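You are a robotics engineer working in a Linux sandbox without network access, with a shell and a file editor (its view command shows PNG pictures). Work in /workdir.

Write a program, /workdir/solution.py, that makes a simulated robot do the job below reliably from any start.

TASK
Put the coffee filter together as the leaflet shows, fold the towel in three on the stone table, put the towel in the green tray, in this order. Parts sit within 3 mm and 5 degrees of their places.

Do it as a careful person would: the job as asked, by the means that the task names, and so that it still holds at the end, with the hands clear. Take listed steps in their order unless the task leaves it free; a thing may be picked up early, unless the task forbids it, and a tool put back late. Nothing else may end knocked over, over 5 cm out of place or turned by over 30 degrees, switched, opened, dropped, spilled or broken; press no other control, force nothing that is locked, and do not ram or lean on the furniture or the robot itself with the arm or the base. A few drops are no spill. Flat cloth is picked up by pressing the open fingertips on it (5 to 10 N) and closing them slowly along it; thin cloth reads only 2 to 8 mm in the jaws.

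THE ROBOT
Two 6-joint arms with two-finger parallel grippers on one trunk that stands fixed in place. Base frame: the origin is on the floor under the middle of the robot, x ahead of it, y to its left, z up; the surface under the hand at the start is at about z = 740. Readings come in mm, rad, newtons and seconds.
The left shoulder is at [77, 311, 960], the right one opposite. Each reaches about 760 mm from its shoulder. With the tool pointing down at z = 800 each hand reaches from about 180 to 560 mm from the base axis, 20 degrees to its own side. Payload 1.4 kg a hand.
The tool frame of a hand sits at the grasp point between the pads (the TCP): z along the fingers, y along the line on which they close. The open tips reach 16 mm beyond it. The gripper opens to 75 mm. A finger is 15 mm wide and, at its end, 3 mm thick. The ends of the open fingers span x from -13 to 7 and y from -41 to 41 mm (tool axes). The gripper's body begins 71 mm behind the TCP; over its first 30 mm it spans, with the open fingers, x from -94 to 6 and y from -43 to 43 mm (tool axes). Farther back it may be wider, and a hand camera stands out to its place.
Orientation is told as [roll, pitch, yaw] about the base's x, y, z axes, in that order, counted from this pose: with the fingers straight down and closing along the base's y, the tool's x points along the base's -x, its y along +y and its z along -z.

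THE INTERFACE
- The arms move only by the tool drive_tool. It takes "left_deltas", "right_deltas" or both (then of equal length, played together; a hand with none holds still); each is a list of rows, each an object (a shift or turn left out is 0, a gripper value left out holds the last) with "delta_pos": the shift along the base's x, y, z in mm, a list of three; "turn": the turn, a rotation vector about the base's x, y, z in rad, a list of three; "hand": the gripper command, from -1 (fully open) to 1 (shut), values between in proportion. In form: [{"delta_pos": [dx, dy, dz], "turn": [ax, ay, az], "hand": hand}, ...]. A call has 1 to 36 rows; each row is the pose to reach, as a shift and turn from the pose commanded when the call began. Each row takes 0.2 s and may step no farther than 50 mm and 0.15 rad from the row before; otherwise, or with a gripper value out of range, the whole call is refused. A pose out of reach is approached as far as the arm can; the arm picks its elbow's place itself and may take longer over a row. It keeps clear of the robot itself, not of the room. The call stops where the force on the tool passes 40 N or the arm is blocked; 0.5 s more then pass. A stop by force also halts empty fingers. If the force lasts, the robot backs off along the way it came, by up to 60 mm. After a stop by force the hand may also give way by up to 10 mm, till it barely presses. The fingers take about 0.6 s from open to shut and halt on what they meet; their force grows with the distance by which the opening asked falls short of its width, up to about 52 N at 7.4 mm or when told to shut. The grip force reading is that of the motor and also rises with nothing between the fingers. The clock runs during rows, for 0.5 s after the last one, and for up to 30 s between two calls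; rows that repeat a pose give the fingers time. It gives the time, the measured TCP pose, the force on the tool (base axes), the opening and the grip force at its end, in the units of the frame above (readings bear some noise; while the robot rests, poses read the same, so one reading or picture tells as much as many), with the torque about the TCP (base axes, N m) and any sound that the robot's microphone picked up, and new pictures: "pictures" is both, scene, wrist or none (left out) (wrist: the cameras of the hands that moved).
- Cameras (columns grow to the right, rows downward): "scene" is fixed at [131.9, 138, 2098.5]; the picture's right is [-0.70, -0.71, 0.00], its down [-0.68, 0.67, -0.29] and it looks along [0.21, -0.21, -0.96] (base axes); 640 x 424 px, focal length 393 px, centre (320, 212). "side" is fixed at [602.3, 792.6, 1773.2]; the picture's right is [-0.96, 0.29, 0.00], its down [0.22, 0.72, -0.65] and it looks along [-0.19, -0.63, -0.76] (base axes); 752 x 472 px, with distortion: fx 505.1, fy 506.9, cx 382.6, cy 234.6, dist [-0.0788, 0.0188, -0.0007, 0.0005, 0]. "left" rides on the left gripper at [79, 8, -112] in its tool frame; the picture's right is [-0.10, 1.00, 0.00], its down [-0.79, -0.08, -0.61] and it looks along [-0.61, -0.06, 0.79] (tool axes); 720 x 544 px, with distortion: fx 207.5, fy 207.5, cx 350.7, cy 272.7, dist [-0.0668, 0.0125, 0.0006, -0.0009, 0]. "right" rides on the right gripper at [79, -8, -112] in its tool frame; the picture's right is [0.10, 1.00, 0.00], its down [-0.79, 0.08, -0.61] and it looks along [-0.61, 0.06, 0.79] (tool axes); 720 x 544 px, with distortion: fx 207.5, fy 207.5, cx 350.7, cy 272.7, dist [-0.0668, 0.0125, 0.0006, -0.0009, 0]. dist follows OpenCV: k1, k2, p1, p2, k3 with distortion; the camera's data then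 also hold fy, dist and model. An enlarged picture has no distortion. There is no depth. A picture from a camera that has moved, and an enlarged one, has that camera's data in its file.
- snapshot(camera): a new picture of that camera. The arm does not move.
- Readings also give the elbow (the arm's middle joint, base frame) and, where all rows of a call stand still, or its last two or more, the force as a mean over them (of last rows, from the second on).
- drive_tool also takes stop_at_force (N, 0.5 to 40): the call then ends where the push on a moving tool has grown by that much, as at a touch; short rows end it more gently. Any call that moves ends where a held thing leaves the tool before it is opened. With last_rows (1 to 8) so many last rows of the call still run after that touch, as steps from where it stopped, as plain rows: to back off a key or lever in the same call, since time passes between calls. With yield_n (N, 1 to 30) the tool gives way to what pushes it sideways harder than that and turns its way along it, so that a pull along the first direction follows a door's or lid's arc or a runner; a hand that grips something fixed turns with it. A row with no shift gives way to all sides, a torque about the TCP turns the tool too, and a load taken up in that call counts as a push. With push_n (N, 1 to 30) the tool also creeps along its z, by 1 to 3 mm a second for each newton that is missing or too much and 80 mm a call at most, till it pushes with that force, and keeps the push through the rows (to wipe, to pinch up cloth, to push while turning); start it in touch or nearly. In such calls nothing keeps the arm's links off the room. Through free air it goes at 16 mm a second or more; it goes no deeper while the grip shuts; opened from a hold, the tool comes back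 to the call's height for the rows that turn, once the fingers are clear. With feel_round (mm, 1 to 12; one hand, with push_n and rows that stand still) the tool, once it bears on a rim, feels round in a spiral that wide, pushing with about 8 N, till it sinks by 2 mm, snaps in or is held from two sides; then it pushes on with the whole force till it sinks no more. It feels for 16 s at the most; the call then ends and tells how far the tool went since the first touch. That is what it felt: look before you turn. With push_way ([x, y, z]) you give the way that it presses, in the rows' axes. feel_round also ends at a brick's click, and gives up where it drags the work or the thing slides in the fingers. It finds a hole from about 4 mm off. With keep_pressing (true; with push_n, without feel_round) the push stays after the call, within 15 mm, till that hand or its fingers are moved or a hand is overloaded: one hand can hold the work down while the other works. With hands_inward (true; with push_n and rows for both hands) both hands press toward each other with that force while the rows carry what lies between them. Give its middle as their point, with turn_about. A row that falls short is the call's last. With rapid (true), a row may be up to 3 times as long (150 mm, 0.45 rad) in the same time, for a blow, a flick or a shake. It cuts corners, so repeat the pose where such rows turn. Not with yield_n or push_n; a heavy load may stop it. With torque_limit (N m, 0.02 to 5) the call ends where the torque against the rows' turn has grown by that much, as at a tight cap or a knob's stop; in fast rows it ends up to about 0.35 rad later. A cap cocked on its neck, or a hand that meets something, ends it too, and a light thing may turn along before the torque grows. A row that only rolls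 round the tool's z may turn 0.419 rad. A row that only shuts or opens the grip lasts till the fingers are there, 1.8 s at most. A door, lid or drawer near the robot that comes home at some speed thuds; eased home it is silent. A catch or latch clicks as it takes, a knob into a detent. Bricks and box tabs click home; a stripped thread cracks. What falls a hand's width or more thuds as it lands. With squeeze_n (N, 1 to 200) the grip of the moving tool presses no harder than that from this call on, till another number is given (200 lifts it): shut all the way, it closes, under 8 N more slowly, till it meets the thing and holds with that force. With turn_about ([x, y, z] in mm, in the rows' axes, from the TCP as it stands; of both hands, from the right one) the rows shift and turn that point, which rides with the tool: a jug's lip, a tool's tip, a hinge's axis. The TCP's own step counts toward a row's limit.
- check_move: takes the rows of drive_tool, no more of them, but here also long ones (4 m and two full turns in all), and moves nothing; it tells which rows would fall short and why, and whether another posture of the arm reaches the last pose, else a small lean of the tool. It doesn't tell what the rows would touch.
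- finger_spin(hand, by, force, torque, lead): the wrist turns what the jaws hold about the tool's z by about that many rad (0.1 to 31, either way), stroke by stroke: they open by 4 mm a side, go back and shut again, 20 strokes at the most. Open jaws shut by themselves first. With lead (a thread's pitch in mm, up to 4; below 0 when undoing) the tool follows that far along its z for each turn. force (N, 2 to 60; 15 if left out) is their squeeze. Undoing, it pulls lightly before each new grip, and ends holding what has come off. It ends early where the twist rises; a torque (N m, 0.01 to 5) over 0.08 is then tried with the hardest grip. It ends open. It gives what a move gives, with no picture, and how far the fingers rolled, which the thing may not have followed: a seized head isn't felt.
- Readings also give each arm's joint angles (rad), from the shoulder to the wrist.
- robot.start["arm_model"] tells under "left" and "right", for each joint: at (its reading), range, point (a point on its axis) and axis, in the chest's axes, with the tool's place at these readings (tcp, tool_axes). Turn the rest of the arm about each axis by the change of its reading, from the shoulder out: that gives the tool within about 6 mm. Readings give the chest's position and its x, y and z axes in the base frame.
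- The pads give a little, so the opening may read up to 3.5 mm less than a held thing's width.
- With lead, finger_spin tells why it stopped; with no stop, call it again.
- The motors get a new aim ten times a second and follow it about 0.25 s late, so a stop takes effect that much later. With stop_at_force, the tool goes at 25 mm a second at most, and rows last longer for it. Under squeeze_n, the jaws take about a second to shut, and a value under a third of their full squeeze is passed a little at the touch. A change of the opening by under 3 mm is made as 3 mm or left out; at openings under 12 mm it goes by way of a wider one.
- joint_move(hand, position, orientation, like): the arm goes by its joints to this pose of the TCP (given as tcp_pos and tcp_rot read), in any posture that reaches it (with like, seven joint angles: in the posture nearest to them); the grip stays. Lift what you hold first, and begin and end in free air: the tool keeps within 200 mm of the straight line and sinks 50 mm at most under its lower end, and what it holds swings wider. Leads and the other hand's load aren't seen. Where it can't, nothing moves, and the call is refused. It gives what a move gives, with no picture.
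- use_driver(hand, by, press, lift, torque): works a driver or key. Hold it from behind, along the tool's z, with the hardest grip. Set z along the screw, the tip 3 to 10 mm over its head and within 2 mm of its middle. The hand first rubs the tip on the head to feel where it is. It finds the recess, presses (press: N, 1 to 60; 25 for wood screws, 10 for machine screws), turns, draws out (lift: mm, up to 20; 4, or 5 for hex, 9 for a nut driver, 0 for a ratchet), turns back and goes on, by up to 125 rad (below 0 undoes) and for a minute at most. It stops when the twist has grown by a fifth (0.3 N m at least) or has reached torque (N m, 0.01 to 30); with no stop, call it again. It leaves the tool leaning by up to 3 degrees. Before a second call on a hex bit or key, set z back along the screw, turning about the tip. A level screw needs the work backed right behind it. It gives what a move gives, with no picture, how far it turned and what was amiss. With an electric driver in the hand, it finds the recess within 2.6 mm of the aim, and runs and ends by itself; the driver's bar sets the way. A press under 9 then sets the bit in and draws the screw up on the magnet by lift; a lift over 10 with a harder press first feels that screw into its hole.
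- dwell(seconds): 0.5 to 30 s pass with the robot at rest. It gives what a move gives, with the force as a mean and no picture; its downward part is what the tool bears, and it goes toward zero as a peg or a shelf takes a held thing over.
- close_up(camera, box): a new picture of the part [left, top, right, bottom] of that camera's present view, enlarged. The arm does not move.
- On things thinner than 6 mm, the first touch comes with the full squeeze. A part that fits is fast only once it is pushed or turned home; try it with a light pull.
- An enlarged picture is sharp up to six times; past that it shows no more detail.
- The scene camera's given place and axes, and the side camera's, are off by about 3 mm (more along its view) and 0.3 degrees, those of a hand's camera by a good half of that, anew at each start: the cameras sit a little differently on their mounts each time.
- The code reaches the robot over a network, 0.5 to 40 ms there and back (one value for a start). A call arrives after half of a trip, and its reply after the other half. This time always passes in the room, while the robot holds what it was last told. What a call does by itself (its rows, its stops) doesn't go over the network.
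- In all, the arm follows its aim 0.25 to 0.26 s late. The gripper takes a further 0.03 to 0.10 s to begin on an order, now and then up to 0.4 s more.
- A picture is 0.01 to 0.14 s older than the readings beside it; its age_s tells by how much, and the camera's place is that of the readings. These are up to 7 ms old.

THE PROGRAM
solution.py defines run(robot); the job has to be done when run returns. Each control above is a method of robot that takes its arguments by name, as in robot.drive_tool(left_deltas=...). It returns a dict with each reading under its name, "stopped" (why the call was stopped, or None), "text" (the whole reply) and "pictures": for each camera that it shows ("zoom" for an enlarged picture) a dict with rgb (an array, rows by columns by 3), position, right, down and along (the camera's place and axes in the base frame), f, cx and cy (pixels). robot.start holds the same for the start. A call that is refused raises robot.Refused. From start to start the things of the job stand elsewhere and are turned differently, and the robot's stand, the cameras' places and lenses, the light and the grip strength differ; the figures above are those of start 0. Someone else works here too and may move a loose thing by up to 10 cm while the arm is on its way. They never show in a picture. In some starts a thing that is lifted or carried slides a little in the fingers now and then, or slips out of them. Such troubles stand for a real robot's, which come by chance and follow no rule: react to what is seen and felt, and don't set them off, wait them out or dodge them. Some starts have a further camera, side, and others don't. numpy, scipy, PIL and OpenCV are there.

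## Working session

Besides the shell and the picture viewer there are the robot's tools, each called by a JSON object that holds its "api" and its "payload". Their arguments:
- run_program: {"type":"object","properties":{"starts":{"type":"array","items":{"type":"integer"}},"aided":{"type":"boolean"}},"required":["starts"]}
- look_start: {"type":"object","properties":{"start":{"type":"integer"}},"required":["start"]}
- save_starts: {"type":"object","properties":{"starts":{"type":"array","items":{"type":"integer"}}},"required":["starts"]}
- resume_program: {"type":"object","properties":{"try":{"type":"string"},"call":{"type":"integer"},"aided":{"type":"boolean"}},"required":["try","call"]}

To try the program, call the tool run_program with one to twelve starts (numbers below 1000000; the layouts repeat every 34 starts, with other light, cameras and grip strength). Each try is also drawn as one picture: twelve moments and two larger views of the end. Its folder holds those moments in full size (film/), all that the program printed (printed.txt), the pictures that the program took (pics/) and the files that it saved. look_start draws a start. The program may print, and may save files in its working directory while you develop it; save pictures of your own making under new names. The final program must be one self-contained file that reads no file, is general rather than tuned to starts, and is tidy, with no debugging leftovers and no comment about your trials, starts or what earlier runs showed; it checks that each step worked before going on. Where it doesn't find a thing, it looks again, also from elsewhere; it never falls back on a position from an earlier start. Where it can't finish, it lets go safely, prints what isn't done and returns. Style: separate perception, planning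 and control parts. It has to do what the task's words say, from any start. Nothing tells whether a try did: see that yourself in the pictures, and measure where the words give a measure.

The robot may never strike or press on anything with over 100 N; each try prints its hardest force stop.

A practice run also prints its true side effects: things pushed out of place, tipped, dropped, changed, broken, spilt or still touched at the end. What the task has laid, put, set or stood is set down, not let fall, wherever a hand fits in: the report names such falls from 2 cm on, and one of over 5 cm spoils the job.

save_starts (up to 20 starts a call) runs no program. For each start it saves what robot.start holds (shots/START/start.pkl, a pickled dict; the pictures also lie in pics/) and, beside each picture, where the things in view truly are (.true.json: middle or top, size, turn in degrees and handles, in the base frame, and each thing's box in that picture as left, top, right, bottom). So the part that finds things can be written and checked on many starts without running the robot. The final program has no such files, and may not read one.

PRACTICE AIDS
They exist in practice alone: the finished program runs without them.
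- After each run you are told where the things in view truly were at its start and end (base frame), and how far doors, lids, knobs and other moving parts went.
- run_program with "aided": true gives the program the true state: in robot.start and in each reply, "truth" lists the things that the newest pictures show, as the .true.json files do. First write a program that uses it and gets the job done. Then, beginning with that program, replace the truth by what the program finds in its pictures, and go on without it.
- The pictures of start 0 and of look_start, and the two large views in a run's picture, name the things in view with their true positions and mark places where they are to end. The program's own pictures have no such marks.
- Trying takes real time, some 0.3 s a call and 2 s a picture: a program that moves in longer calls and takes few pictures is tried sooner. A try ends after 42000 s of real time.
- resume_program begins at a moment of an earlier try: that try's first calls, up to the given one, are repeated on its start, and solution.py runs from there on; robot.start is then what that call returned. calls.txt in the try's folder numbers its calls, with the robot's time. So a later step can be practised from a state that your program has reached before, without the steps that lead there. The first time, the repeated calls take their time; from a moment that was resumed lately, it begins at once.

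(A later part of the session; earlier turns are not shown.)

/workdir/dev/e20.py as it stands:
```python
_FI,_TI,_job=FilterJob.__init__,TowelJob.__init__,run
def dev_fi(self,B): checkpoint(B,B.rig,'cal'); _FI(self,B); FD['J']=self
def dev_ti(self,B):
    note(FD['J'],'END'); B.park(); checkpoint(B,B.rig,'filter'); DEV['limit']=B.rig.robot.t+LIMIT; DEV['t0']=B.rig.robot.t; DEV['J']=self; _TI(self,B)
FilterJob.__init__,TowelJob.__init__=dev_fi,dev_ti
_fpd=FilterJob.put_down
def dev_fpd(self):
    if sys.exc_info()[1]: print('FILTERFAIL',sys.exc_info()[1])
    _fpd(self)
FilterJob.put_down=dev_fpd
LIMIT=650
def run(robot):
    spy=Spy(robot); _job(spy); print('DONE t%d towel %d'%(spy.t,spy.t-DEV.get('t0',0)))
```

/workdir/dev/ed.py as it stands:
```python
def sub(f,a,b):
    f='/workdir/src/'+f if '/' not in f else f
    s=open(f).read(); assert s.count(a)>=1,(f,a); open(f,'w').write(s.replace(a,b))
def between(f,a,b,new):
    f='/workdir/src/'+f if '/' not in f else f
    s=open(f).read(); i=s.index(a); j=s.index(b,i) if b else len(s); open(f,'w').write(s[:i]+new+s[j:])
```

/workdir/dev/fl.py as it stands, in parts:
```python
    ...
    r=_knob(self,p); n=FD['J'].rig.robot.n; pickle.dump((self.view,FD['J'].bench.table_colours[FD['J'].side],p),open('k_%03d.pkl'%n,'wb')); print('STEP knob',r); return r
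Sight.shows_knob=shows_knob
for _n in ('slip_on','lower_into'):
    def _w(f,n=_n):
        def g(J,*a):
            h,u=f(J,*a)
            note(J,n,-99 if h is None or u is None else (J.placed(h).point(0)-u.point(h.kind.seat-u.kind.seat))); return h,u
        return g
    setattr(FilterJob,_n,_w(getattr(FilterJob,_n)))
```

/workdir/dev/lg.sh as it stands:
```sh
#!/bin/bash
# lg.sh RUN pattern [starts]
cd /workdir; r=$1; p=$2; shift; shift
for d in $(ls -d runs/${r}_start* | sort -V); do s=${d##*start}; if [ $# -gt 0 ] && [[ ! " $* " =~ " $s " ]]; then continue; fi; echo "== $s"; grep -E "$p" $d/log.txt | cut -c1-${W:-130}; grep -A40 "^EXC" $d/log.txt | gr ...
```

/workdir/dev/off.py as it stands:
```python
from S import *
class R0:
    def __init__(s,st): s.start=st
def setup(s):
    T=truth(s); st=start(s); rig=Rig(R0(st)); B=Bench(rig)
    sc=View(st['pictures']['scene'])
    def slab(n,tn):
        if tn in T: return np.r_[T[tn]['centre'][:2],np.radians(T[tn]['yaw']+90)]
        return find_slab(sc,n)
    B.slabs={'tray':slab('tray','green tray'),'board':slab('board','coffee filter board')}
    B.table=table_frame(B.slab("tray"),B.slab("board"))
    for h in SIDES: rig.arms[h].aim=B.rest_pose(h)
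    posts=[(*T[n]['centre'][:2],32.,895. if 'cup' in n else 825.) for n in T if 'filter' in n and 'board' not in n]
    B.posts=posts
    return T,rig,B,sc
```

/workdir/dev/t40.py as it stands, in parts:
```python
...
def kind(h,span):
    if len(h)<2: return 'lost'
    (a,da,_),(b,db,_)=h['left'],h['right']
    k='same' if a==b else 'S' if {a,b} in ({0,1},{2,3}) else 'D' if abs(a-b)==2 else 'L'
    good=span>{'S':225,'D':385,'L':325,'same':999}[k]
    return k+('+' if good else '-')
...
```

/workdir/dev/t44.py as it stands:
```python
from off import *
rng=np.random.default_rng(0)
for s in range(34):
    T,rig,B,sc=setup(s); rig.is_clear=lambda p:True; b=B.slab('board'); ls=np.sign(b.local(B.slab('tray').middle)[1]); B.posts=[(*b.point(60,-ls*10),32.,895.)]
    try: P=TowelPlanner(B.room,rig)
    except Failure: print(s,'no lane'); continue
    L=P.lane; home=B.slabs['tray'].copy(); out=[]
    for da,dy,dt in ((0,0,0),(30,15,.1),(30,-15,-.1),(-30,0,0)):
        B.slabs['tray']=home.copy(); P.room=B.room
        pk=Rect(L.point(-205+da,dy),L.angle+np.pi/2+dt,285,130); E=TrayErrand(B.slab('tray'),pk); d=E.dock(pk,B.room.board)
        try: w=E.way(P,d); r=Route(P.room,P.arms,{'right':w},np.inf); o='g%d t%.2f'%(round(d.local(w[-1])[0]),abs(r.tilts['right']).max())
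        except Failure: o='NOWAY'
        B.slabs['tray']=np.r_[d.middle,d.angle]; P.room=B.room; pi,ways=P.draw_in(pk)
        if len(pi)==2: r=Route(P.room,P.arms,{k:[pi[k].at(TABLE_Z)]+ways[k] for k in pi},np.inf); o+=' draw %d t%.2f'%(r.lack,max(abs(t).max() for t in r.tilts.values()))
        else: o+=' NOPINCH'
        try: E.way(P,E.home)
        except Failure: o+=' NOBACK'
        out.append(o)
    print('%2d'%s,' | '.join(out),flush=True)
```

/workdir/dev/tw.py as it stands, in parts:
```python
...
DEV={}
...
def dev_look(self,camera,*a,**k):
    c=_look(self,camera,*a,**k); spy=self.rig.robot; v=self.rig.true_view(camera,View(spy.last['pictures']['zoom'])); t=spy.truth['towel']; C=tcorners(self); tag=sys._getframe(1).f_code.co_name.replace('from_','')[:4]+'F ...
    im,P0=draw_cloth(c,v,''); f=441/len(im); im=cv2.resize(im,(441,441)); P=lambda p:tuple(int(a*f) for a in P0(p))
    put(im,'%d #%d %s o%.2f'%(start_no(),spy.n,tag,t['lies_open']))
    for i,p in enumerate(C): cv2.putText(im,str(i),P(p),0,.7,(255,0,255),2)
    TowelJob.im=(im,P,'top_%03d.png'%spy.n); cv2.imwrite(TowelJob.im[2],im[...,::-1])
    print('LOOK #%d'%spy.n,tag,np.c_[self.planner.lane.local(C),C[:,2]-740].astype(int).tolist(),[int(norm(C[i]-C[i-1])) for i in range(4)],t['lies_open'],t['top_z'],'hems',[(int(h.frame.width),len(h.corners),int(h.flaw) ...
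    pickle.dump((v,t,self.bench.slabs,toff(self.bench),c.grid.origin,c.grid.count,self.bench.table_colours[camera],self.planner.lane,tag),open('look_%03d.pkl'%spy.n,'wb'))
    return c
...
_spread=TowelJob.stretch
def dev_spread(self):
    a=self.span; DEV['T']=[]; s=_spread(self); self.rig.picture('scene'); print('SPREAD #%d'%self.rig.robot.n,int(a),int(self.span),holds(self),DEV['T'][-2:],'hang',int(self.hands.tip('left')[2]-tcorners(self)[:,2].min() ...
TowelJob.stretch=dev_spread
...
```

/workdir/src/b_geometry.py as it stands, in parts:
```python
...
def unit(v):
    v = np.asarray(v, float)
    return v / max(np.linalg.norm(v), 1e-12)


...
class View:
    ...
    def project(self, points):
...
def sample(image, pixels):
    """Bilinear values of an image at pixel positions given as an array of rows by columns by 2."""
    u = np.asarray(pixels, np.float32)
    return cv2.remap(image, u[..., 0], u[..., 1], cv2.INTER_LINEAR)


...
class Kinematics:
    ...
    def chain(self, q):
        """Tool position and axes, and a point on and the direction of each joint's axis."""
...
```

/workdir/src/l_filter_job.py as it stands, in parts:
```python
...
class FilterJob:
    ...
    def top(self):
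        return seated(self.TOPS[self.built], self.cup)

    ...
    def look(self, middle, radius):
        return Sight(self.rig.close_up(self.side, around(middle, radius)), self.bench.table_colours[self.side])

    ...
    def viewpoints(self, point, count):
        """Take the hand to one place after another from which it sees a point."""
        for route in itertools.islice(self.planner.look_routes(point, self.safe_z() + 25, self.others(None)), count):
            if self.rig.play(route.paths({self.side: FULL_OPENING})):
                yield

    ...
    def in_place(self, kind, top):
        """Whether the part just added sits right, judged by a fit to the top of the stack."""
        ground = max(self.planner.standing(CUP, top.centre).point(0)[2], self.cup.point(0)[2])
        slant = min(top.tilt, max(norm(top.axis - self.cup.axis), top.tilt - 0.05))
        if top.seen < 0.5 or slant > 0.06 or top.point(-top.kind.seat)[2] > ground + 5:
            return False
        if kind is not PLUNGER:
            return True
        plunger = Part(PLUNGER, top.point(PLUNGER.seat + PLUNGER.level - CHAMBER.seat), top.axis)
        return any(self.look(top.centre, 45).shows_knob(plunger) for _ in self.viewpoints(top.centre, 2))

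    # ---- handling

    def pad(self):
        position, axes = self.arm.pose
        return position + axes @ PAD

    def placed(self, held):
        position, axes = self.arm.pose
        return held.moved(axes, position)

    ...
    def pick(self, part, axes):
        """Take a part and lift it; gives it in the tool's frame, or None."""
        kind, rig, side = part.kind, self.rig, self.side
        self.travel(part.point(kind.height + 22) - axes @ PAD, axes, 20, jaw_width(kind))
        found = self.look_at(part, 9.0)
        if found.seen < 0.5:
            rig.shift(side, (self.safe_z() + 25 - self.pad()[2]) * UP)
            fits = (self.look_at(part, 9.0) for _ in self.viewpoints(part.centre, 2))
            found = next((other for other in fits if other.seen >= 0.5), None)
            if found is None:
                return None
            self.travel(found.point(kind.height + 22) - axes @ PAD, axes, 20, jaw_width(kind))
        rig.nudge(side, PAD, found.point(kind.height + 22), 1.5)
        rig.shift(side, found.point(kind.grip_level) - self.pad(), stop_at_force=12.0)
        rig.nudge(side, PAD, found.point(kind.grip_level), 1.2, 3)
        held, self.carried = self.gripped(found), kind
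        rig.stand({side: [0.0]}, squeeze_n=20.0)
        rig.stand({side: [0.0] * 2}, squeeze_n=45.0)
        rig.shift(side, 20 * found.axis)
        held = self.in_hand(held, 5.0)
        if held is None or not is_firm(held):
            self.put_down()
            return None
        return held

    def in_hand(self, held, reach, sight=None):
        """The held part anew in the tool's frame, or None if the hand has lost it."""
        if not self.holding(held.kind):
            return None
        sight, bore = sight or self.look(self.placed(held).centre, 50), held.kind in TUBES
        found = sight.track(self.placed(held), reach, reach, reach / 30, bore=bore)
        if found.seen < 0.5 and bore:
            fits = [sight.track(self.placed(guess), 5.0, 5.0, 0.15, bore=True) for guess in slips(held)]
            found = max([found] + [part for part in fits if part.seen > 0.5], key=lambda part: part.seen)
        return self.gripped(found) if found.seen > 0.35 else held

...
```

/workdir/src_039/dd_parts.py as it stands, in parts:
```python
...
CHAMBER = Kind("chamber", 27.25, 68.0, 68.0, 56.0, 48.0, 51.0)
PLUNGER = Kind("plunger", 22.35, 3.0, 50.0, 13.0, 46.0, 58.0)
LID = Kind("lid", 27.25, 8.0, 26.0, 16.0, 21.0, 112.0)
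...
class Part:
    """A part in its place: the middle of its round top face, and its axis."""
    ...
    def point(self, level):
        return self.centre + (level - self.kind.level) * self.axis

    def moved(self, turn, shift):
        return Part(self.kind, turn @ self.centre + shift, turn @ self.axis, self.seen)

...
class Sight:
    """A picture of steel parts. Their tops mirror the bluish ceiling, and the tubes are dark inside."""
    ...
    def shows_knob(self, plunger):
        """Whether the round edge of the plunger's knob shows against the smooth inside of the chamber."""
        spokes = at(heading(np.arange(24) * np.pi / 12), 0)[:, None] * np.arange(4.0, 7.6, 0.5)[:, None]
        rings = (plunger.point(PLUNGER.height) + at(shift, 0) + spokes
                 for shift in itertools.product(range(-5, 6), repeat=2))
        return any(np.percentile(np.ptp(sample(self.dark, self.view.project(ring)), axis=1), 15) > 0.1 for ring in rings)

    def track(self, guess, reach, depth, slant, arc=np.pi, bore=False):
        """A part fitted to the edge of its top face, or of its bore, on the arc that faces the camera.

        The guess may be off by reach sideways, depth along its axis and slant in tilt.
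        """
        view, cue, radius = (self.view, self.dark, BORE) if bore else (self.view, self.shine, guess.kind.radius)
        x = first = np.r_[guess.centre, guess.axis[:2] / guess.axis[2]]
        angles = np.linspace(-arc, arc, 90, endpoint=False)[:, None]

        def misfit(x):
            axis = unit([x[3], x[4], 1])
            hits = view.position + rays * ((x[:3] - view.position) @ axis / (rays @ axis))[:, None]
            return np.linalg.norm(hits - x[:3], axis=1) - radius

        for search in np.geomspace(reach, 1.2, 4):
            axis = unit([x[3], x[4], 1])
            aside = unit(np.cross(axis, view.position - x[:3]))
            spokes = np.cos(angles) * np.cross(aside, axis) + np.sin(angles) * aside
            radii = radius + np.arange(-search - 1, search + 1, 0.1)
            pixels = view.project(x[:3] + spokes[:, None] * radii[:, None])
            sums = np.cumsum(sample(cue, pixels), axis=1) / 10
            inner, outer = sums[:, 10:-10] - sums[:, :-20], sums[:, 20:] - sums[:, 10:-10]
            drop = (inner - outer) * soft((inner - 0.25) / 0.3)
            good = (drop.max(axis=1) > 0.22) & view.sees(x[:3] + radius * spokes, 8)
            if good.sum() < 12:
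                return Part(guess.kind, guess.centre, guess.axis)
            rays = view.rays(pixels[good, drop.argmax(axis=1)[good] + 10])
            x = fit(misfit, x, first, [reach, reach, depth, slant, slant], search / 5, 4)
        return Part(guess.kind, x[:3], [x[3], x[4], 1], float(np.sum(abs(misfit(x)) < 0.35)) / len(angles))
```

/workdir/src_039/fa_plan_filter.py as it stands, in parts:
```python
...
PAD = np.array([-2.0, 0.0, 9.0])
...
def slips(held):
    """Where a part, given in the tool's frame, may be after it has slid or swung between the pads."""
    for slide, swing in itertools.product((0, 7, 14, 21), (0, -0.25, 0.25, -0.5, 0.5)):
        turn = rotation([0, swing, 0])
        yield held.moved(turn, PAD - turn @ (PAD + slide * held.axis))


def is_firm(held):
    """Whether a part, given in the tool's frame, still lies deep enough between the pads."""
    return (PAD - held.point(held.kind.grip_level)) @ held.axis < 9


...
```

```bash
cd /workdir; cat > /tmp/p.py <<'EOF'
from ed import *
sub('dd_parts.py','''    def moved(self, turn, shift):
        return Part(''','''    def spokes(self, eye, angles):
        """Directions square to the axis, at these angles from the one that faces an eye."""
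        aside = unit(np.cross(self.axis, eye - self.centre))
        return np.multiply.outer(np.cos(angles), np.cross(aside, self.axis)) + np.multiply.outer(np.sin(angles), aside)

    def moved(self, turn, shift):
        return Part(''')
sub('dd_parts.py','''    def track(self, guess, reach, depth, slant, arc=np.pi, bore=False):
        """A part fitted to the edge of its top face, or of its bore, on the arc that faces the camera.
''','''    def knob_contrast(self, lid):
        """How much darker it is where the lid's black knob should be than on its face to either side."""
        spokes = lid.spokes(self.view.position, np.outer([1, -1], np.linspace(1.0, 2.5, 12)))
        knob, face = (sample(self.dark, self.view.project(ring))
                      for ring in (lid.point(LID.height) + 4.5 * spokes, lid.centre + 21 * spokes))
        return float(knob.min() - np.percentile(face, 85))

    def track(self, guess, reach, depth, slant, bore=False):
        """A part fitted to the edge of its top face, or of its bore.
''')
sub('dd_parts.py','''        angles = np.linspace(-arc, arc, 90, endpoint=False)[:, None]
''','''        angles = np.radians(np.arange(0, 360, 4))
''')
sub('dd_parts.py','''            axis = unit([x[3], x[4], 1])
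            aside = unit(np.cross(axis, view.position - x[:3]))
            spokes = np.cos(angles) * np.cross(aside, axis) + np.sin(angles) * aside
''','''            spokes = Part(guess.kind, x[:3], [x[3], x[4], 1]).spokes(view.position, angles)
''')
sub('l_filter_job.py','''        if kind is not PLUNGER:
            return True
''','''        if kind is CHAMBER:
            return True
        if kind is LID:
            return self.shows(top.centre, lambda sight: sight.knob_contrast(top) > 0.15)
''')
sub('l_filter_job.py','''        return any(self.look(top.centre, 45).shows_knob(plunger) for _ in self.viewpoints(top.centre, 2))
''','''        return self.shows(top.centre, lambda sight: sight.shows_knob(plunger))

    def shows(self, point, test):
        """Whether a picture of a point passes a test, from where the hand is or from elsewhere."""
        return any(test(self.look(point, 45)) for _ in itertools.chain([None], self.viewpoints(point, 2)))
''')
sub('l_filter_job.py','''        if found.seen < 0.5 and bore:
            fits = [sight.track(self.placed(guess), 5.0, 5.0, 0.15, bore=True) for guess in slips(held)]''','''        if found.seen < 0.5:
            fits = [sight.track(self.placed(guess), 5.0, 5.0, 0.15, bore=bore) for guess in slips(held)]''')
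sub('fa_plan_filter.py','''    return (PAD - held.point(held.kind.grip_level)) @ held.axis < 9''','''    kind = held.kind
    return (PAD - held.point(kind.grip_level)) @ held.axis < min(kind.height - kind.grip_level + 0.5, 9)''')
sub('./fl.py','''Sight.shows_knob=shows_knob
''','''Sight.shows_knob=shows_knob
_kc=Sight.knob_contrast
def knob_contrast(self,p):
    r=_kc(self,p); print('STEP lidknob %.2f'%r); return r
Sight.knob_contrast=knob_contrast
_firm=is_firm
def is_firm(h):
    print('FIRM',h.kind.name,'%.1f'%((PAD-h.point(h.kind.grip_level))@h.axis),'seen %.2f'%h.seen); return _firm(h)
''')
sub('./tw.py','''def dev_spread(self):
    a=self.span; DEV['T']=[]; s=_spread(self);''','''def dev_spread(self,*q):
    a=self.span; DEV['T']=[]; s=_spread(self,*q);''')
sub('./tw.py',"self.planner.lane,tag),open('look_","self.planner.lane,tag,np.packbits(c.hidden)),open('look_")
EOF
cd dev; PYTHONPATH=.:$PYTHONPATH python3 /tmp/p.py; grep -n "arc\b" ../src/*.py; grep -h "TRACK.*plunger" ../runs/041_start*/log.txt | awk '{print $5}' | sort -n | uniq -c | awk '{printf "%s:%s ",$2,$1}'; sed -n 1,140p ../src/g_control.py
```

```text
0.00:3 0.28:1 0.33:1 0.34:3 0.36:1 0.37:1 0.38:2 0.79:1 0.87:1 0.89:5 0.90:3 0.93:2 0.94:1 0.96:3 0.97:35 0.98:1 0.99:2 1.00:13 

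# ======================================================================== control

class Arm:
    """One arm: its readings, its true pose and an estimate of the pose last commanded."""

    FRICTION = np.array([0.0015, 0.005, 0.003, 0.013, 0.011, 0.013])

    def __init__(self, side, start):
        self.side, self.sign = side, 1.0 if side == "left" else -1.0
        self.kinematics = Kinematics(start["arm_model"][side], start["chest position"], start["chest axes"])
        self.errors = ArmErrors(self.kinematics)
        self.lean, self.lead, self.unsure = np.zeros(6), np.zeros(6), True
        self.read(start)
        self.aim = self.pose

    def read(self, reply):
        self.joints = np.array(reply[self.side + "_joint angles"], float)[Kinematics.JOINTS]
        self.read_pose = (np.array(reply[self.side + "_tcp_pos"], float), attitude(*reply[self.side + "_tcp_rot"]))
        self.opening = float(reply[self.side + "_opening"])
        self.force = np.array(reply[self.side + "_contact_force"], float)

    @property
    def angles(self):
        return self.joints + self.errors.shift(self.joints, self.lean)

    @property
    def pose(self):
        return self.kinematics.forward(self.angles)

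    def reaches(self, position, axes, margin=0.08):
        """For each pose, whether all joints keep this margin to the ends of their ranges."""
        q = self.kinematics.inverse(position, axes) - self.errors.values[:6]
        low, high = self.kinematics.limits.T
        bent = q[..., 2] > self.kinematics.straight_elbow + 0.2 + 2.5 * margin
        return bent & np.all((q > low + margin) & (q < high - margin), axis=-1)

    def angles_for(self, position, axes):
        """The true joint angles for a pose, with the fingers leaning outward where only that reaches."""
        hinge = at(-left_of(heading(self.kinematics.bearing(position))), 0)
        choices = Rotation.from_rotvec(np.arange(0.0, 1.0, 0.02)[:, None] * hinge).as_matrix() @ axes
        good = self.reaches(position, choices, 0.0)
        if not good.any():
            raise Failure(f"the {self.side} hand cannot reach {np.round(position).tolist()}")
        return self.kinematics.inverse(position, choices[good.argmax()])

    def reading_for(self, angles, lean):
        return angles - self.errors.shift(angles - self.errors.values[:6], lean)

    def least_tilt(self, point, yaw, own=np.zeros(3), margin=0.08):
        """The least outward tilt at which the tool's point own reaches each point; inf if none does."""
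        tilts = np.arange(0.0, 1.55, 0.05)
        axes = attitude(0.0, -tilts, np.asarray(yaw)[..., None])
        good = self.reaches(np.asarray(point)[..., None, :] - axes @ own, axes, margin)
        return np.where(good.any(-1), tilts[good.argmax(-1)], np.inf)

    def commands(self, path, reversal):
        """Joint commands along a path, each led by the friction that the joint will meet."""
        q, lean, lead, plan = self.angles, self.lean, self.lead, []
        for position, axes, _ in path:
            goal = self.angles_for(position, axes)
            new_lean = np.clip(lean + (goal - q) / (0.001 + 0.15 * self.FRICTION), -1, 1)
            lead = lead + reversal * (new_lean - lean) * self.FRICTION
            q, lean = goal, new_lean
            plan.append((self.reading_for(goal, lean) + lead, lean))
        return plan

    def arrived(self, command, lean, moved, plain):
        """Update the friction estimate after a call that ended at this command."""
        expected = lean * self.FRICTION
        surprise = command - self.joints - expected
        odd = not plain or np.any(abs(surprise) > 0.02 + self.FRICTION)
        self.lean = lean
        self.lead = expected if odd or self.unsure else expected + np.where(moved, 0.5, 1.0) * surprise
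        self.unsure = odd


def line(start, position=None, axes=None, opening=None, step=40.0, count=None):
    """Waypoints (position, axes, opening) on the straight way from start."""
    position = start[0] if position is None else np.asarray(position, float)
    turn = np.zeros(3) if axes is None else rotvec(axes @ start[1].T)
    count = count or int(max(1, np.ceil(norm(position - start[0]) / step), np.ceil(norm(turn) / 0.12)))
    return [(start[0] + (position - start[0]) * i / count, rotation(turn * i / count) @ start[1], opening)
            for i in range(1, count + 1)]


def through(start, poses, step=40.0):
    """Waypoints from start through poses given as (position, axes) or (position, axes, opening)."""
    path = []
    for pose in poses:
        path += line(path[-1] if path else start, *pose, step=step)
    return path


def grip_command(opening):
    return float(np.clip(1 - 2 * opening / FULL_OPENING, -1, 1))


class Rig:
    """The robot's arms and cameras, in true poses."""

    def __init__(self, robot):
        self.robot = robot
        self.arms = {side: Arm(side, robot.start) for side in SIDES}
        self.scene_error = np.zeros(6)
        self.lenses = {name: View(robot.start["pictures"][name]) for name in SIDES + ("scene",)}
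        for side, arm in self.arms.items():
            position, axes = arm.read_pose
            self.lenses[side] = self.lenses[side].moved(axes.T, -axes.T @ position)
        self.stopped, self.cut_short, self.still = None, False, True

    def take(self, reply):
        for arm in self.arms.values():
            arm.read(reply)
        self.cut_short = bool(reply["stopped"]) or "stopped in row" in reply["text"]
        self.stopped, self.still = reply["stopped"], False

    def rest(self):
        """Let the arms come to rest, so that a picture fits the readings."""
        if not self.still:
            self.take(self.robot.dwell(seconds=0.5))
            self.still = True

    @staticmethod
    def rows(arm, commands, openings):
        p0, r0 = arm.kinematics.forward(arm.joints + arm.lead)
        rows = []
        for command, opening in zip(commands, openings):
            position, axes = arm.kinematics.forward(command)
            rows.append({"delta_pos": (position - p0).tolist(), "turn": rotvec(axes @ r0.T).tolist()})
            if opening is not None:
                rows[-1]["hand"] = grip_command(opening)
        return rows

    def divided(self, plans):
        """Each arm's rows (command, lean, opening), with the steps that are too long divided."""
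        plans = {side: [(self.arms[side].joints + self.arms[side].lead, None, None)] + plan
                 for side, plan in plans.items()}
        sizes = []
```

```bash
cd /workdir; cat > /tmp/p.py <<'EOF'
from ed import *
between('l_filter_job.py','''        if kind is LID:
            return self.shows(''','''    # ---- handling''','''        if kind is LID:
            places = itertools.chain([None], self.viewpoints(top.centre, 2))
            return any(self.look(top.centre, 45).knob_contrast(top) > 0.15 for _ in places)
        plunger = Part(PLUNGER, top.point(PLUNGER.seat + PLUNGER.level - CHAMBER.seat), top.axis)
        return any(self.look(top.centre, 45).shows_knob(plunger) for _ in self.viewpoints(top.centre, 2))

''')
sub('fa_plan_filter.py','''    for slide, swing in itertools.product((0, 7, 14, 21), (0, -0.25, 0.25, -0.5, 0.5)):''','''    slides = np.arange(0, held.kind.height - held.kind.grip_level + 4, 7)
    for slide, swing in itertools.product(slides, (0, -0.25, 0.25, -0.5, 0.5)):''')
EOF
cd dev; PYTHONPATH=.:$PYTHONPATH python3 /tmp/p.py; sed -i 's/^LIMIT=650/LIMIT=750/' e20.py; ./mk.sh harness.py cl0.py cl1.py fl.py tw.py e20.py; python3 undefined.py; PYTHONPATH=.:$PYTHONPATH timeout 500 python3 t44.py | cut -c1-170 | grep -E "NO|no lane"
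```

```text
name draw_cloth 2769
attrs {'co_name': 2856, 'ModuleType': 2657, 'f_code': 2856, 'mid': 2692, 'snapshot': 2733, 'dwell': 1574, 'drive_tool': 1630, 'format_exc': 2879, 'check_move': 1700, 'extract_tb': 2815}Traceback (most recent call last):
  File "/workdir/dev/t44.py", line 13, in <module>
    B.slabs['tray']=np.r_[d.middle,d.angle]; P.room=B.room; pi,ways=P.draw_in(pk)
                                                                    ~~~~~~~~~^^^^
TypeError: TowelPlanner.draw_in() missing 1 required positional argument: 'inset'
```

```bash
cd /workdir/dev; sed -i 's/P.draw_in(pk)/P.draw_in(pk,24)/' t44.py;  PYTHONPATH=.:$PYTHONPATH timeout 560 python3 t44.py | cut -c1-170 | grep -E "NO|no lane|draw [1-9]"
```

```text
 5 g0 t0.10 draw 0 t0.60 | g0 t0.10 draw 0 t0.60 | g0 t0.10 draw 3 t0.80 | g0 t0.10 draw 0 t0.50
14 no lane
32 no lane
```

{"api": "run_program", "payload": {"starts": [96,97,98,99,101,102,103,104,105,106,107,108], "aided": true}}

```text
start 96: the program ran to its end; ended at 434 s after 440 calls; force stops 0; side effects: none; picture: runs/042_start96/film.png
truly, at the start (base frame, mm): plain filter cup middle [530.0, 286.0, 774.0], turned -143.0 degrees; pierced filter chamber middle [372.0, 346.0, 782.0], turned 97.0 degrees; filter plunger middle [279.0, 380.0, 773.0], turned 71.0 degrees; filter lid middle [487.0, 413.0, 761.0], turned -67.0 degrees; towel middle [455.0, 21.0, 761.0], its own corners [[515.0, 24.0, 741.0], [488.0, -67.0, 741.0], [453.0, -60.0, 786.0], [349.0, 82.0, 768.0]], 24% lying open; stone table top [595.0, 50.0, 740.0], turned -90.0 degrees; towel tray top [416.0, -289.0, 744.0], turned -86.0 degrees; coffee filter board middle [407.0, 350.0, 744.0], turned -83.0 degrees; green tray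 middle [416.0, -289.0, 751.0], turned -86.0 degrees
truly, at the end (base frame, mm): plain filter cup middle [445.0, 355.0, 777.0], turned -131.0 degrees; pierced filter chamber middle [357.0, 342.0, 782.0], turned 89.0 degrees; filter plunger middle [279.0, 380.0, 773.0], turned 71.0 degrees; filter lid middle [487.0, 413.0, 761.0], turned -67.0 degrees; towel middle [455.0, 21.0, 761.0], its own corners [[515.0, 24.0, 741.0], [488.0, -67.0, 741.0], [453.0, -60.0, 786.0], [349.0, 82.0, 768.0]], 24% lying open; stone table top [595.0, 50.0, 740.0], turned -90.0 degrees; towel tray top [416.0, -289.0, 744.0], turned -86.0 degrees; coffee filter board middle [407.0, 350.0, 744.0], turned -83.0 degrees; green tray middle [416.0, -289.0, 751.0], turned -86.0 degrees

start 97: the program ran to its end; ended at 449 s after 439 calls; force stops 0; side effects: none; picture: runs/042_start97/film.png
truly, at the start (base frame, mm): plain filter cup middle [311.0, 141.0, 774.0], turned -83.0 degrees; pierced filter chamber middle [217.0, 187.0, 780.0], turned -128.0 degrees; filter plunger middle [274.0, 278.0, 773.0], turned -76.0 degrees; filter lid middle [416.0, 215.0, 761.0], turned 87.0 degrees; towel middle [447.0, -99.0, 768.0], its own corners [[491.0, -118.0, 741.0], [443.0, -190.0, 741.0], [477.0, -168.0, 778.0], [369.0, 13.0, 759.0]], 18% lying open; stone table top [545.0, -100.0, 740.0], turned -90.0 degrees; towel tray top [374.0, -399.0, 744.0], turned -98.0 degrees; coffee filter board middle [381.0, 217.0, 744.0], turned -93.0 degrees; green tray middle [374.0, -399.0, 751.0], turned -98.0 degrees
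truly, at the end (base frame, mm): plain filter cup middle [343.0, 218.0, 777.0], turned -67.0 degrees; pierced filter chamber middle [250.0, 189.0, 782.0], turned -164.0 degrees; filter plunger middle [274.0, 278.0, 773.0], turned -75.0 degrees; filter lid middle [417.0, 215.0, 761.0], turned 87.0 degrees; towel middle [447.0, -99.0, 768.0], its own corners [[491.0, -118.0, 741.0], [443.0, -190.0, 741.0], [477.0, -168.0, 778.0], [369.0, 13.0, 759.0]], 18% lying open; stone table top [545.0, -100.0, 740.0], turned -90.0 degrees; towel tray top [374.0, -399.0, 744.0], turned -98.0 degrees; green tray middle [374.0, -399.0, 751.0], turned -98.0 degrees; coffee filter board middle [382.0, 217.0, 744.0], turned -93.0 degrees

start 98: the program ran to its end; ended at 475 s after 476 calls; force stops 0; side effects: none; picture: runs/042_start98/film.png
truly, at the start (base frame, mm): plain filter cup middle [575.0, 377.0, 775.0], turned -89.0 degrees; pierced filter chamber middle [389.0, 321.0, 782.0], turned 83.0 degrees; filter plunger middle [413.0, 241.0, 771.0], turned 0.0 degrees; filter lid middle [458.0, 313.0, 761.0], turned 83.0 degrees; towel middle [494.0, 33.0, 767.0], its own corners [[540.0, 20.0, 741.0], [498.0, -77.0, 741.0], [522.0, -50.0, 753.0], [460.0, 152.0, 775.0]], 17% lying open; stone table top [595.0, 0.0, 740.0], turned -90.0 degrees; towel tray top [423.0, -274.0, 744.0], turned -87.0 degrees; green tray middle [423.0, -274.0, 751.0], turned -87.0 degrees; coffee filter board middle [424.0, 317.0, 744.0], turned -97.0 degrees
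truly, at the end (base frame, mm): plain filter cup middle [338.0, 364.0, 777.0], turned -119.0 degrees; pierced filter chamber middle [380.0, 305.0, 782.0], turned 83.0 degrees; filter plunger middle [413.0, 241.0, 770.0], turned 0.0 degrees; filter lid middle [459.0, 314.0, 761.0], turned 83.0 degrees; towel middle [494.0, 33.0, 767.0], its own corners [[540.0, 20.0, 741.0], [498.0, -77.0, 741.0], [522.0, -50.0, 753.0], [460.0, 152.0, 775.0]], 17% lying open; stone table top [595.0, 0.0, 740.0], turned -90.0 degrees; towel tray top [423.0, -274.0, 744.0], turned -87.0 degrees; coffee filter board middle [424.0, 317.0, 744.0], turned -97.0 degrees; green tray middle [423.0, -274.0, 751.0], turned -87.0 degrees

start 99: the program ran to its end; ended at 446 s after 453 calls; force stops 0; side effects: none; picture: runs/042_start99/film.png
truly, at the start (base frame, mm): plain filter cup middle [572.0, 208.0, 775.0], turned 61.0 degrees; pierced filter chamber middle [388.0, 262.0, 782.0], turned 98.0 degrees; filter plunger middle [293.0, 330.0, 770.0], turned 46.0 degrees; filter lid middle [553.0, 317.0, 761.0], turned 171.0 degrees; towel middle [422.0, -11.0, 764.0], its own corners [[471.0, -48.0, 741.0], [484.0, -121.0, 741.0], [467.0, -86.0, 773.0], [439.0, 106.0, 741.0]], 21% lying open; stone table top [595.0, -50.0, 740.0], turned -90.0 degrees; towel tray top [404.0, -340.0, 744.0], turned -94.0 degrees; coffee filter board middle [423.0, 267.0, 744.0], turned -82.0 degrees; green tray middle [404.0, -340.0, 751.0], turned -94.0 degrees
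truly, at the end (base frame, mm): plain filter cup middle [465.0, 272.0, 777.0], turned 69.0 degrees; pierced filter chamber middle [384.0, 262.0, 782.0], turned 95.0 degrees; filter plunger middle [293.0, 330.0, 770.0], turned 47.0 degrees; filter lid middle [553.0, 317.0, 761.0], turned 171.0 degrees; towel middle [422.0, -11.0, 764.0], its own corners [[471.0, -48.0, 741.0], [484.0, -121.0, 741.0], [467.0, -86.0, 773.0], [439.0, 106.0, 741.0]], 21% lying open; stone table top [595.0, -50.0, 740.0], turned -90.0 degrees; towel tray top [404.0, -340.0, 744.0], turned -94.0 degrees; green tray middle [404.0, -340.0, 751.0], turned -94.0 degrees; coffee filter board middle [423.0, 267.0, 744.0], turned -82.0 degrees

start 101: the program ran to its end; ended at 422 s after 427 calls; force stops 0; side effects: none; picture: runs/042_start101/film.png
truly, at the start (base frame, mm): plain filter cup middle [516.0, 396.0, 777.0], turned 114.0 degrees; pierced filter chamber middle [322.0, 430.0, 782.0], turned -56.0 degrees; filter plunger middle [269.0, 327.0, 773.0], turned 119.0 degrees; filter lid middle [409.0, 385.0, 761.0], turned 93.0 degrees; towel middle [388.0, 2.0, 759.0], its own corners [[442.0, -5.0, 741.0], [401.0, -84.0, 741.0], [420.0, -82.0, 756.0], [295.0, 35.0, 741.0]], 22% lying open; stone table top [545.0, 50.0, 740.0], turned -90.0 degrees; towel tray top [363.0, -196.0, 744.0], turned -90.0 degrees; coffee filter board middle [375.0, 383.0, 744.0], turned -87.0 degrees; green tray middle [363.0, -196.0, 751.0], turned -90.0 degrees
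truly, at the end (base frame, mm): plain filter cup middle [484.0, 388.0, 777.0], turned 116.0 degrees; pierced filter chamber middle [329.0, 422.0, 782.0], turned -53.0 degrees; filter plunger middle [269.0, 327.0, 773.0], turned 119.0 degrees; filter lid middle [410.0, 385.0, 761.0], turned 93.0 degrees; towel middle [388.0, 2.0, 759.0], its own corners [[442.0, -5.0, 741.0], [401.0, -84.0, 741.0], [420.0, -82.0, 756.0], [295.0, 35.0, 741.0]], 22% lying open; stone table top [545.0, 50.0, 740.0], turned -90.0 degrees; towel tray top [363.0, -196.0, 744.0], turned -90.0 degrees; coffee filter board middle [375.0, 384.0, 744.0], turned -87.0 degrees; green tray middle [363.0, -196.0, 751.0], turned -90.0 degrees

start 102: the program ran to its end; ended at 497 s after 495 calls; force stops 0; side effects: none; picture: runs/042_start102/film.png
truly, at the start (base frame, mm): plain filter cup middle [513.0, 236.0, 777.0], turned -84.0 degrees; pierced filter chamber middle [397.0, 287.0, 779.0], turned 83.0 degrees; filter plunger middle [232.0, 169.0, 773.0], turned 129.0 degrees; filter lid middle [407.0, 206.0, 761.0], turned 90.0 degrees; towel middle [470.0, -71.0, 768.0], its own corners [[510.0, -86.0, 741.0], [473.0, -181.0, 741.0], [502.0, -143.0, 776.0], [420.0, -23.0, 743.0]], 16% lying open; stone table top [545.0, -100.0, 740.0], turned -90.0 degrees; towel tray top [347.0, -455.0, 744.0], turned -83.0 degrees; coffee filter board middle [372.0, 206.0, 744.0], turned -90.0 degrees; green tray middle [347.0, -455.0, 751.0], turned -83.0 degrees
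truly, at the end (base frame, mm): plain filter cup middle [468.0, 238.0, 777.0], turned -86.0 degrees; pierced filter chamber middle [332.0, 245.0, 782.0], turned 91.0 degrees; filter plunger middle [232.0, 169.0, 773.0], turned 129.0 degrees; filter lid middle [407.0, 206.0, 761.0], turned 90.0 degrees; towel middle [470.0, -71.0, 768.0], its own corners [[510.0, -86.0, 741.0], [473.0, -181.0, 741.0], [502.0, -143.0, 776.0], [420.0, -23.0, 743.0]], 16% lying open; stone table top [545.0, -100.0, 740.0], turned -90.0 degrees; towel tray top [347.0, -455.0, 744.0], turned -83.0 degrees; green tray middle [347.0, -455.0, 751.0], turned -83.0 degrees; coffee filter board middle [372.0, 206.0, 744.0], turned -90.0 degrees

start 103: the program ran to its end; ended at 429 s after 419 calls; force stops 0; side effects: none; picture: runs/042_start103/film.png
truly, at the start (base frame, mm): plain filter cup middle [474.0, 285.0, 777.0], turned 165.0 degrees; pierced filter chamber middle [317.0, 235.0, 782.0], turned 90.0 degrees; filter plunger middle [238.0, 181.0, 773.0], turned -36.0 degrees; filter lid middle [428.0, 164.0, 760.0], turned -167.0 degrees; towel middle [431.0, -143.0, 763.0], its own corners [[503.0, -146.0, 741.0], [474.0, -235.0, 741.0], [437.0, -254.0, 765.0], [358.0, -108.0, 741.0]], 23% lying open; stone table top [545.0, -100.0, 740.0], turned -90.0 degrees; towel tray top [370.0, -391.0, 744.0], turned -110.0 degrees; coffee filter board middle [352.0, 235.0, 744.0], turned -90.0 degrees; green tray middle [370.0, -391.0, 751.0], turned -110.0 degrees
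truly, at the end (base frame, mm): plain filter cup middle [473.0, 265.0, 777.0], turned 160.0 degrees; pierced filter chamber middle [397.0, 234.0, 782.0], turned 84.0 degrees; filter plunger middle [239.0, 181.0, 773.0], turned -36.0 degrees; filter lid middle [429.0, 163.0, 760.0], turned -167.0 degrees; towel middle [431.0, -143.0, 763.0], its own corners [[503.0, -146.0, 741.0], [474.0, -235.0, 741.0], [437.0, -254.0, 765.0], [358.0, -108.0, 741.0]], 23% lying open; stone table top [545.0, -100.0, 740.0], turned -90.0 degrees; towel tray top [370.0, -391.0, 744.0], turned -110.0 degrees; green tray middle [370.0, -391.0, 751.0], turned -110.0 degrees; coffee filter board middle [352.0, 235.0, 744.0], turned -90.0 degrees

start 104: the program ran to its end; ended at 422 s after 420 calls; force stops 0; side effects: none; picture: runs/042_start104/film.png
truly, at the start (base frame, mm): plain filter cup middle [568.0, 279.0, 775.0], turned -71.0 degrees; pierced filter chamber middle [372.0, 250.0, 782.0], turned 91.0 degrees; filter plunger middle [272.0, 287.0, 773.0], turned 126.0 degrees; filter lid middle [468.0, 203.0, 761.0], turned 41.0 degrees; towel middle [516.0, -14.0, 763.0], its own corners [[558.0, -32.0, 741.0], [512.0, -127.0, 741.0], [546.0, -94.0, 769.0], [583.0, 88.0, 741.0]], 22% lying open; stone table top [595.0, -50.0, 740.0], turned -90.0 degrees; towel tray top [387.0, -386.0, 744.0], turned -93.0 degrees; green tray middle [387.0, -386.0, 751.0], turned -93.0 degrees; coffee filter board middle [407.0, 251.0, 744.0], turned -89.0 degrees
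truly, at the end (base frame, mm): plain filter cup middle [467.0, 272.0, 777.0], turned -108.0 degrees; pierced filter chamber middle [386.0, 266.0, 782.0], turned 94.0 degrees; filter plunger middle [272.0, 287.0, 773.0], turned 126.0 degrees; filter lid middle [468.0, 203.0, 761.0], turned 41.0 degrees; towel middle [516.0, -14.0, 763.0], its own corners [[558.0, -32.0, 741.0], [512.0, -127.0, 741.0], [546.0, -94.0, 769.0], [583.0, 88.0, 741.0]], 22% lying open; stone table top [595.0, -50.0, 740.0], turned -90.0 degrees; towel tray top [387.0, -386.0, 744.0], turned -93.0 degrees; green tray middle [387.0, -386.0, 751.0], turned -93.0 degrees; coffee filter board middle [407.0, 251.0, 744.0], turned -89.0 degrees

start 105: the program ran to its end; ended at 432 s after 426 calls; force stops 0; side effects: none; picture: runs/042_start105/film.png
truly, at the start (base frame, mm): plain filter cup middle [529.0, 260.0, 777.0], turned 46.0 degrees; pierced filter chamber middle [270.0, 186.0, 778.0], turned 160.0 degrees; filter plunger middle [275.0, 320.0, 773.0], turned -148.0 degrees; filter lid middle [423.0, 205.0, 761.0], turned -79.0 degrees; towel middle [511.0, -58.0, 766.0], its own corners [[550.0, -69.0, 741.0], [499.0, -154.0, 741.0], [540.0, -127.0, 770.0], [462.0, 35.0, 741.0]], 17% lying open; stone table top [595.0, -50.0, 740.0], turned -90.0 degrees; towel tray top [417.0, -341.0, 744.0], turned -88.0 degrees; coffee filter board middle [402.0, 267.0, 744.0], turned -93.0 degrees; green tray middle [417.0, -341.0, 751.0], turned -88.0 degrees
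truly, at the end (base frame, mm): plain filter cup middle [464.0, 272.0, 777.0], turned 47.0 degrees; pierced filter chamber middle [280.0, 238.0, 782.0], turned 158.0 degrees; filter plunger middle [275.0, 320.0, 773.0], turned -148.0 degrees; filter lid middle [423.0, 205.0, 761.0], turned -79.0 degrees; towel middle [511.0, -58.0, 766.0], its own corners [[550.0, -69.0, 741.0], [499.0, -154.0, 741.0], [540.0, -127.0, 770.0], [462.0, 35.0, 741.0]], 17% lying open; stone table top [595.0, -50.0, 740.0], turned -90.0 degrees; towel tray top [417.0, -341.0, 744.0], turned -88.0 degrees; green tray middle [417.0, -341.0, 751.0], turned -88.0 degrees; coffee filter board middle [402.0, 267.0, 744.0], turned -93.0 degrees

start 106: the program ran to its end; ended at 454 s after 475 calls; force stops 0; side effects: none; picture: runs/042_start106/film.png
truly, at the start (base frame, mm): plain filter cup middle [577.0, 277.0, 777.0], turned -28.0 degrees; pierced filter chamber middle [318.0, 240.0, 782.0], turned -114.0 degrees; filter plunger middle [294.0, 323.0, 773.0], turned -167.0 degrees; filter lid middle [466.0, 301.0, 761.0], turned 93.0 degrees; towel middle [499.0, -58.0, 761.0], its own corners [[565.0, -69.0, 741.0], [538.0, -157.0, 741.0], [508.0, -146.0, 765.0], [416.0, 2.0, 741.0]], 23% lying open; stone table top [595.0, -50.0, 740.0], turned -90.0 degrees; towel tray top [393.0, -372.0, 744.0], turned -97.0 degrees; green tray middle [393.0, -372.0, 751.0], turned -97.0 degrees; coffee filter board middle [431.0, 299.0, 744.0], turned -87.0 degrees
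truly, at the end (base frame, mm): plain filter cup middle [392.0, 296.0, 777.0], turned -26.0 degrees; pierced filter chamber middle [303.0, 251.0, 782.0], turned -108.0 degrees; filter plunger middle [294.0, 323.0, 773.0], turned -167.0 degrees; filter lid middle [466.0, 301.0, 761.0], turned 93.0 degrees; towel middle [499.0, -58.0, 761.0], its own corners [[565.0, -69.0, 741.0], [538.0, -157.0, 741.0], [508.0, -146.0, 765.0], [416.0, 2.0, 741.0]], 23% lying open; stone table top [595.0, -50.0, 740.0], turned -90.0 degrees; towel tray top [393.0, -372.0, 744.0], turned -97.0 degrees; green tray middle [393.0, -372.0, 751.0], turned -97.0 degrees; coffee filter board middle [431.0, 299.0, 744.0], turned -87.0 degrees

start 107: the program ran to its end; ended at 438 s after 437 calls; force stops 0; side effects: none; picture: runs/042_start107/film.png
truly, at the start (base frame, mm): plain filter cup middle [520.0, 223.0, 777.0], turned -105.0 degrees; pierced filter chamber middle [410.0, 92.0, 779.0], turned 19.0 degrees; filter plunger middle [330.0, 229.0, 773.0], turned -115.0 degrees; filter lid middle [554.0, 114.0, 758.0], turned -5.0 degrees; towel middle [460.0, -210.0, 760.0], its own corners [[526.0, -224.0, 741.0], [477.0, -284.0, 741.0], [451.0, -330.0, 753.0], [359.0, -89.0, 741.0]], 29% lying open; stone table top [595.0, -150.0, 740.0], turned -90.0 degrees; towel tray top [441.0, -484.0, 744.0], turned -75.0 degrees; coffee filter board middle [406.0, 174.0, 744.0], turned -84.0 degrees; green tray middle [441.0, -484.0, 751.0], turned -75.0 degrees
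truly, at the end (base frame, mm): plain filter cup middle [517.0, 225.0, 777.0], turned -106.0 degrees; pierced filter chamber middle [421.0, 134.0, 782.0], turned 31.0 degrees; filter plunger middle [330.0, 228.0, 773.0], turned -115.0 degrees; filter lid middle [554.0, 114.0, 758.0], turned -5.0 degrees; towel middle [460.0, -210.0, 760.0], its own corners [[526.0, -224.0, 741.0], [477.0, -284.0, 741.0], [451.0, -330.0, 753.0], [359.0, -89.0, 741.0]], 29% lying open; stone table top [595.0, -150.0, 740.0], turned -90.0 degrees; towel tray top [441.0, -484.0, 744.0], turned -75.0 degrees; coffee filter board middle [406.0, 174.0, 744.0], turned -84.0 degrees; green tray middle [441.0, -484.0, 751.0], turned -75.0 degrees

start 108: the program ran to its end; ended at 417 s after 434 calls; force stops 0; side effects: none; picture: runs/042_start108/film.png
truly, at the start (base frame, mm): plain filter cup middle [526.0, 247.0, 777.0], turned 80.0 degrees; pierced filter chamber middle [490.0, 342.0, 782.0], turned -136.0 degrees; filter plunger middle [354.0, 368.0, 771.0], turned -172.0 degrees; filter lid middle [339.0, 243.0, 761.0], turned 72.0 degrees; towel middle [379.0, 31.0, 763.0], its own corners [[433.0, 37.0, 741.0], [444.0, -79.0, 741.0], [394.0, -71.0, 754.0], [272.0, 73.0, 741.0]], 25% lying open; stone table top [595.0, 0.0, 740.0], turned -90.0 degrees; towel tray top [435.0, -289.0, 744.0], turned -85.0 degrees; coffee filter board middle [453.0, 300.0, 744.0], turned -86.0 degrees; green tray middle [435.0, -289.0, 751.0], turned -85.0 degrees
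truly, at the end (base frame, mm): plain filter cup middle [425.0, 299.0, 777.0], turned 86.0 degrees; pierced filter chamber middle [490.0, 342.0, 782.0], turned -136.0 degrees; filter plunger middle [354.0, 368.0, 771.0], turned -172.0 degrees; filter lid middle [339.0, 243.0, 761.0], turned 72.0 degrees; towel middle [379.0, 31.0, 763.0], its own corners [[433.0, 37.0, 741.0], [444.0, -79.0, 741.0], [394.0, -71.0, 754.0], [272.0, 73.0, 741.0]], 25% lying open; stone table top [595.0, 0.0, 740.0], turned -90.0 degrees; towel tray top [435.0, -289.0, 744.0], turned -85.0 degrees; green tray middle [435.0, -289.0, 751.0], turned -85.0 degrees; coffee filter board middle [453.0, 300.0, 744.0], turned -86.0 degrees
```

```bash
cd /workdir; W=150 dev/lg.sh 042 'FIRM|TRACK|STEP|NOTE|FILTERFAIL' 108 | sed -n '14,40p'
```

```text
FIRM cup -0.2 seen 0.79
TRACK #81 cup seen 0.84 moved [ 0.1 -0.3 -0.5] tilt 0.8/1 err [-7.  -1.  -1.6]
TRACK #90 cup seen 1.00 moved [-1.7  0.2 -1.3] tilt 0.9/0 err [-6.5 -1.8 -1.3]
STEP relocate ['cup'] True built 0 ['cup', 'chamber', 'plunger', 'lid']
TRACK #94 chamber seen 1.00 moved [ 0.1 -0.4 -1. ] tilt 1.1/0 err [-7.2 -1.3 -2.5]
TRACK #103 chamber seen 0.98 moved [-1.3  1.   0. ] tilt 2.1/1 err [-7.1 -1.3 -2.1]
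FIRM chamber -0.4 seen 0.98
TRACK #109 chamber seen 0.88 moved [0.7 0.9 0.3] tilt 0.3/1 err [-5.8 -0.6 -3.3]
TRACK #109 cup seen 0.37 moved [-1.1  1.9  1.3] tilt 0.9/0 err [-7.6  0.2  0. ]
TRACK #113 chamber seen 0.94 moved [-0.  -0.4  0.4] tilt 2.6/2 err [-6.8 -0.7 -2.4]
TRACK #122 chamber seen 1.00 moved [-0.1 -0.1 -1.9] tilt 1.1/0 err [-7.4 -0.1 -1.9]
STEP add ['chamber'] False built 1 ['plunger', 'lid', 'chamber']
TRACK #128 plunger seen 1.00 moved [-24.1   4.5  48. ] tilt 1.5/19 err [ -39.7 -121.    48. ]
TRACK #128 lid seen 1.00 moved [-4.8  2.2  4.1] tilt 1.6/0 err [-5.9  0.1  2.1]
TRACK #131 cup seen 0.99 moved [-4.1  1.2 -0. ] tilt 0.6/0 err [-5.3 -0.5 -2. ]
TRACK #131 chamber seen 0.99 moved [-3.4  5.1 -9.9] tilt 0.6/0 err [-68.4 -43.5 -11.9]
TRACK #131 lid seen 0.50 moved [  0.8 -16.7  35.5] tilt 5.4/0 err [89.2 56.3 33.5]
TRACK #134 cup seen 1.00 moved [-5.8 -1.8 10.2] tilt 1.1/0 err [55.7 41.8  8.2]
TRACK #134 chamber seen 1.00 moved [-4.6  2.4  0.2] tilt 1.1/0 err [-7.4 -1.1 -1.8]
TRACK #137 plunger seen 0.96 moved [-3.7  1.3 -0.3] tilt 18.5/19 err [-8.1 -2.4 -1.4]
TRACK #137 lid seen 0.91 moved [ 21.3  10.5 -54. ] tilt 18.7/0 err [ 32.2 124.3 -56.2]
STEP survey []  built 0 ['cup', 'chamber', 'plunger', 'lid']
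TRACK #141 chamber seen 0.99 moved [-0.4  0.5 -0.1] tilt 1.1/0 err [-7.8 -0.7 -1.9]
TRACK #150 chamber seen 0.96 moved [-0.5 -0.1  0.8] tilt 2.1/1 err [-7.3 -1.4 -2. ]
FIRM chamber 0.2 seen 0.96
TRACK #156 chamber seen 0.90 moved [ 0.6  1.2 -0.2] tilt 0.5/2 err [-5.9 -1.7 -3.3]
TRACK #156 cup seen 0.24 moved [-1.8 -0.6  2. ] tilt 0.7/0 err [-7.2 -1.2  0. ]
```

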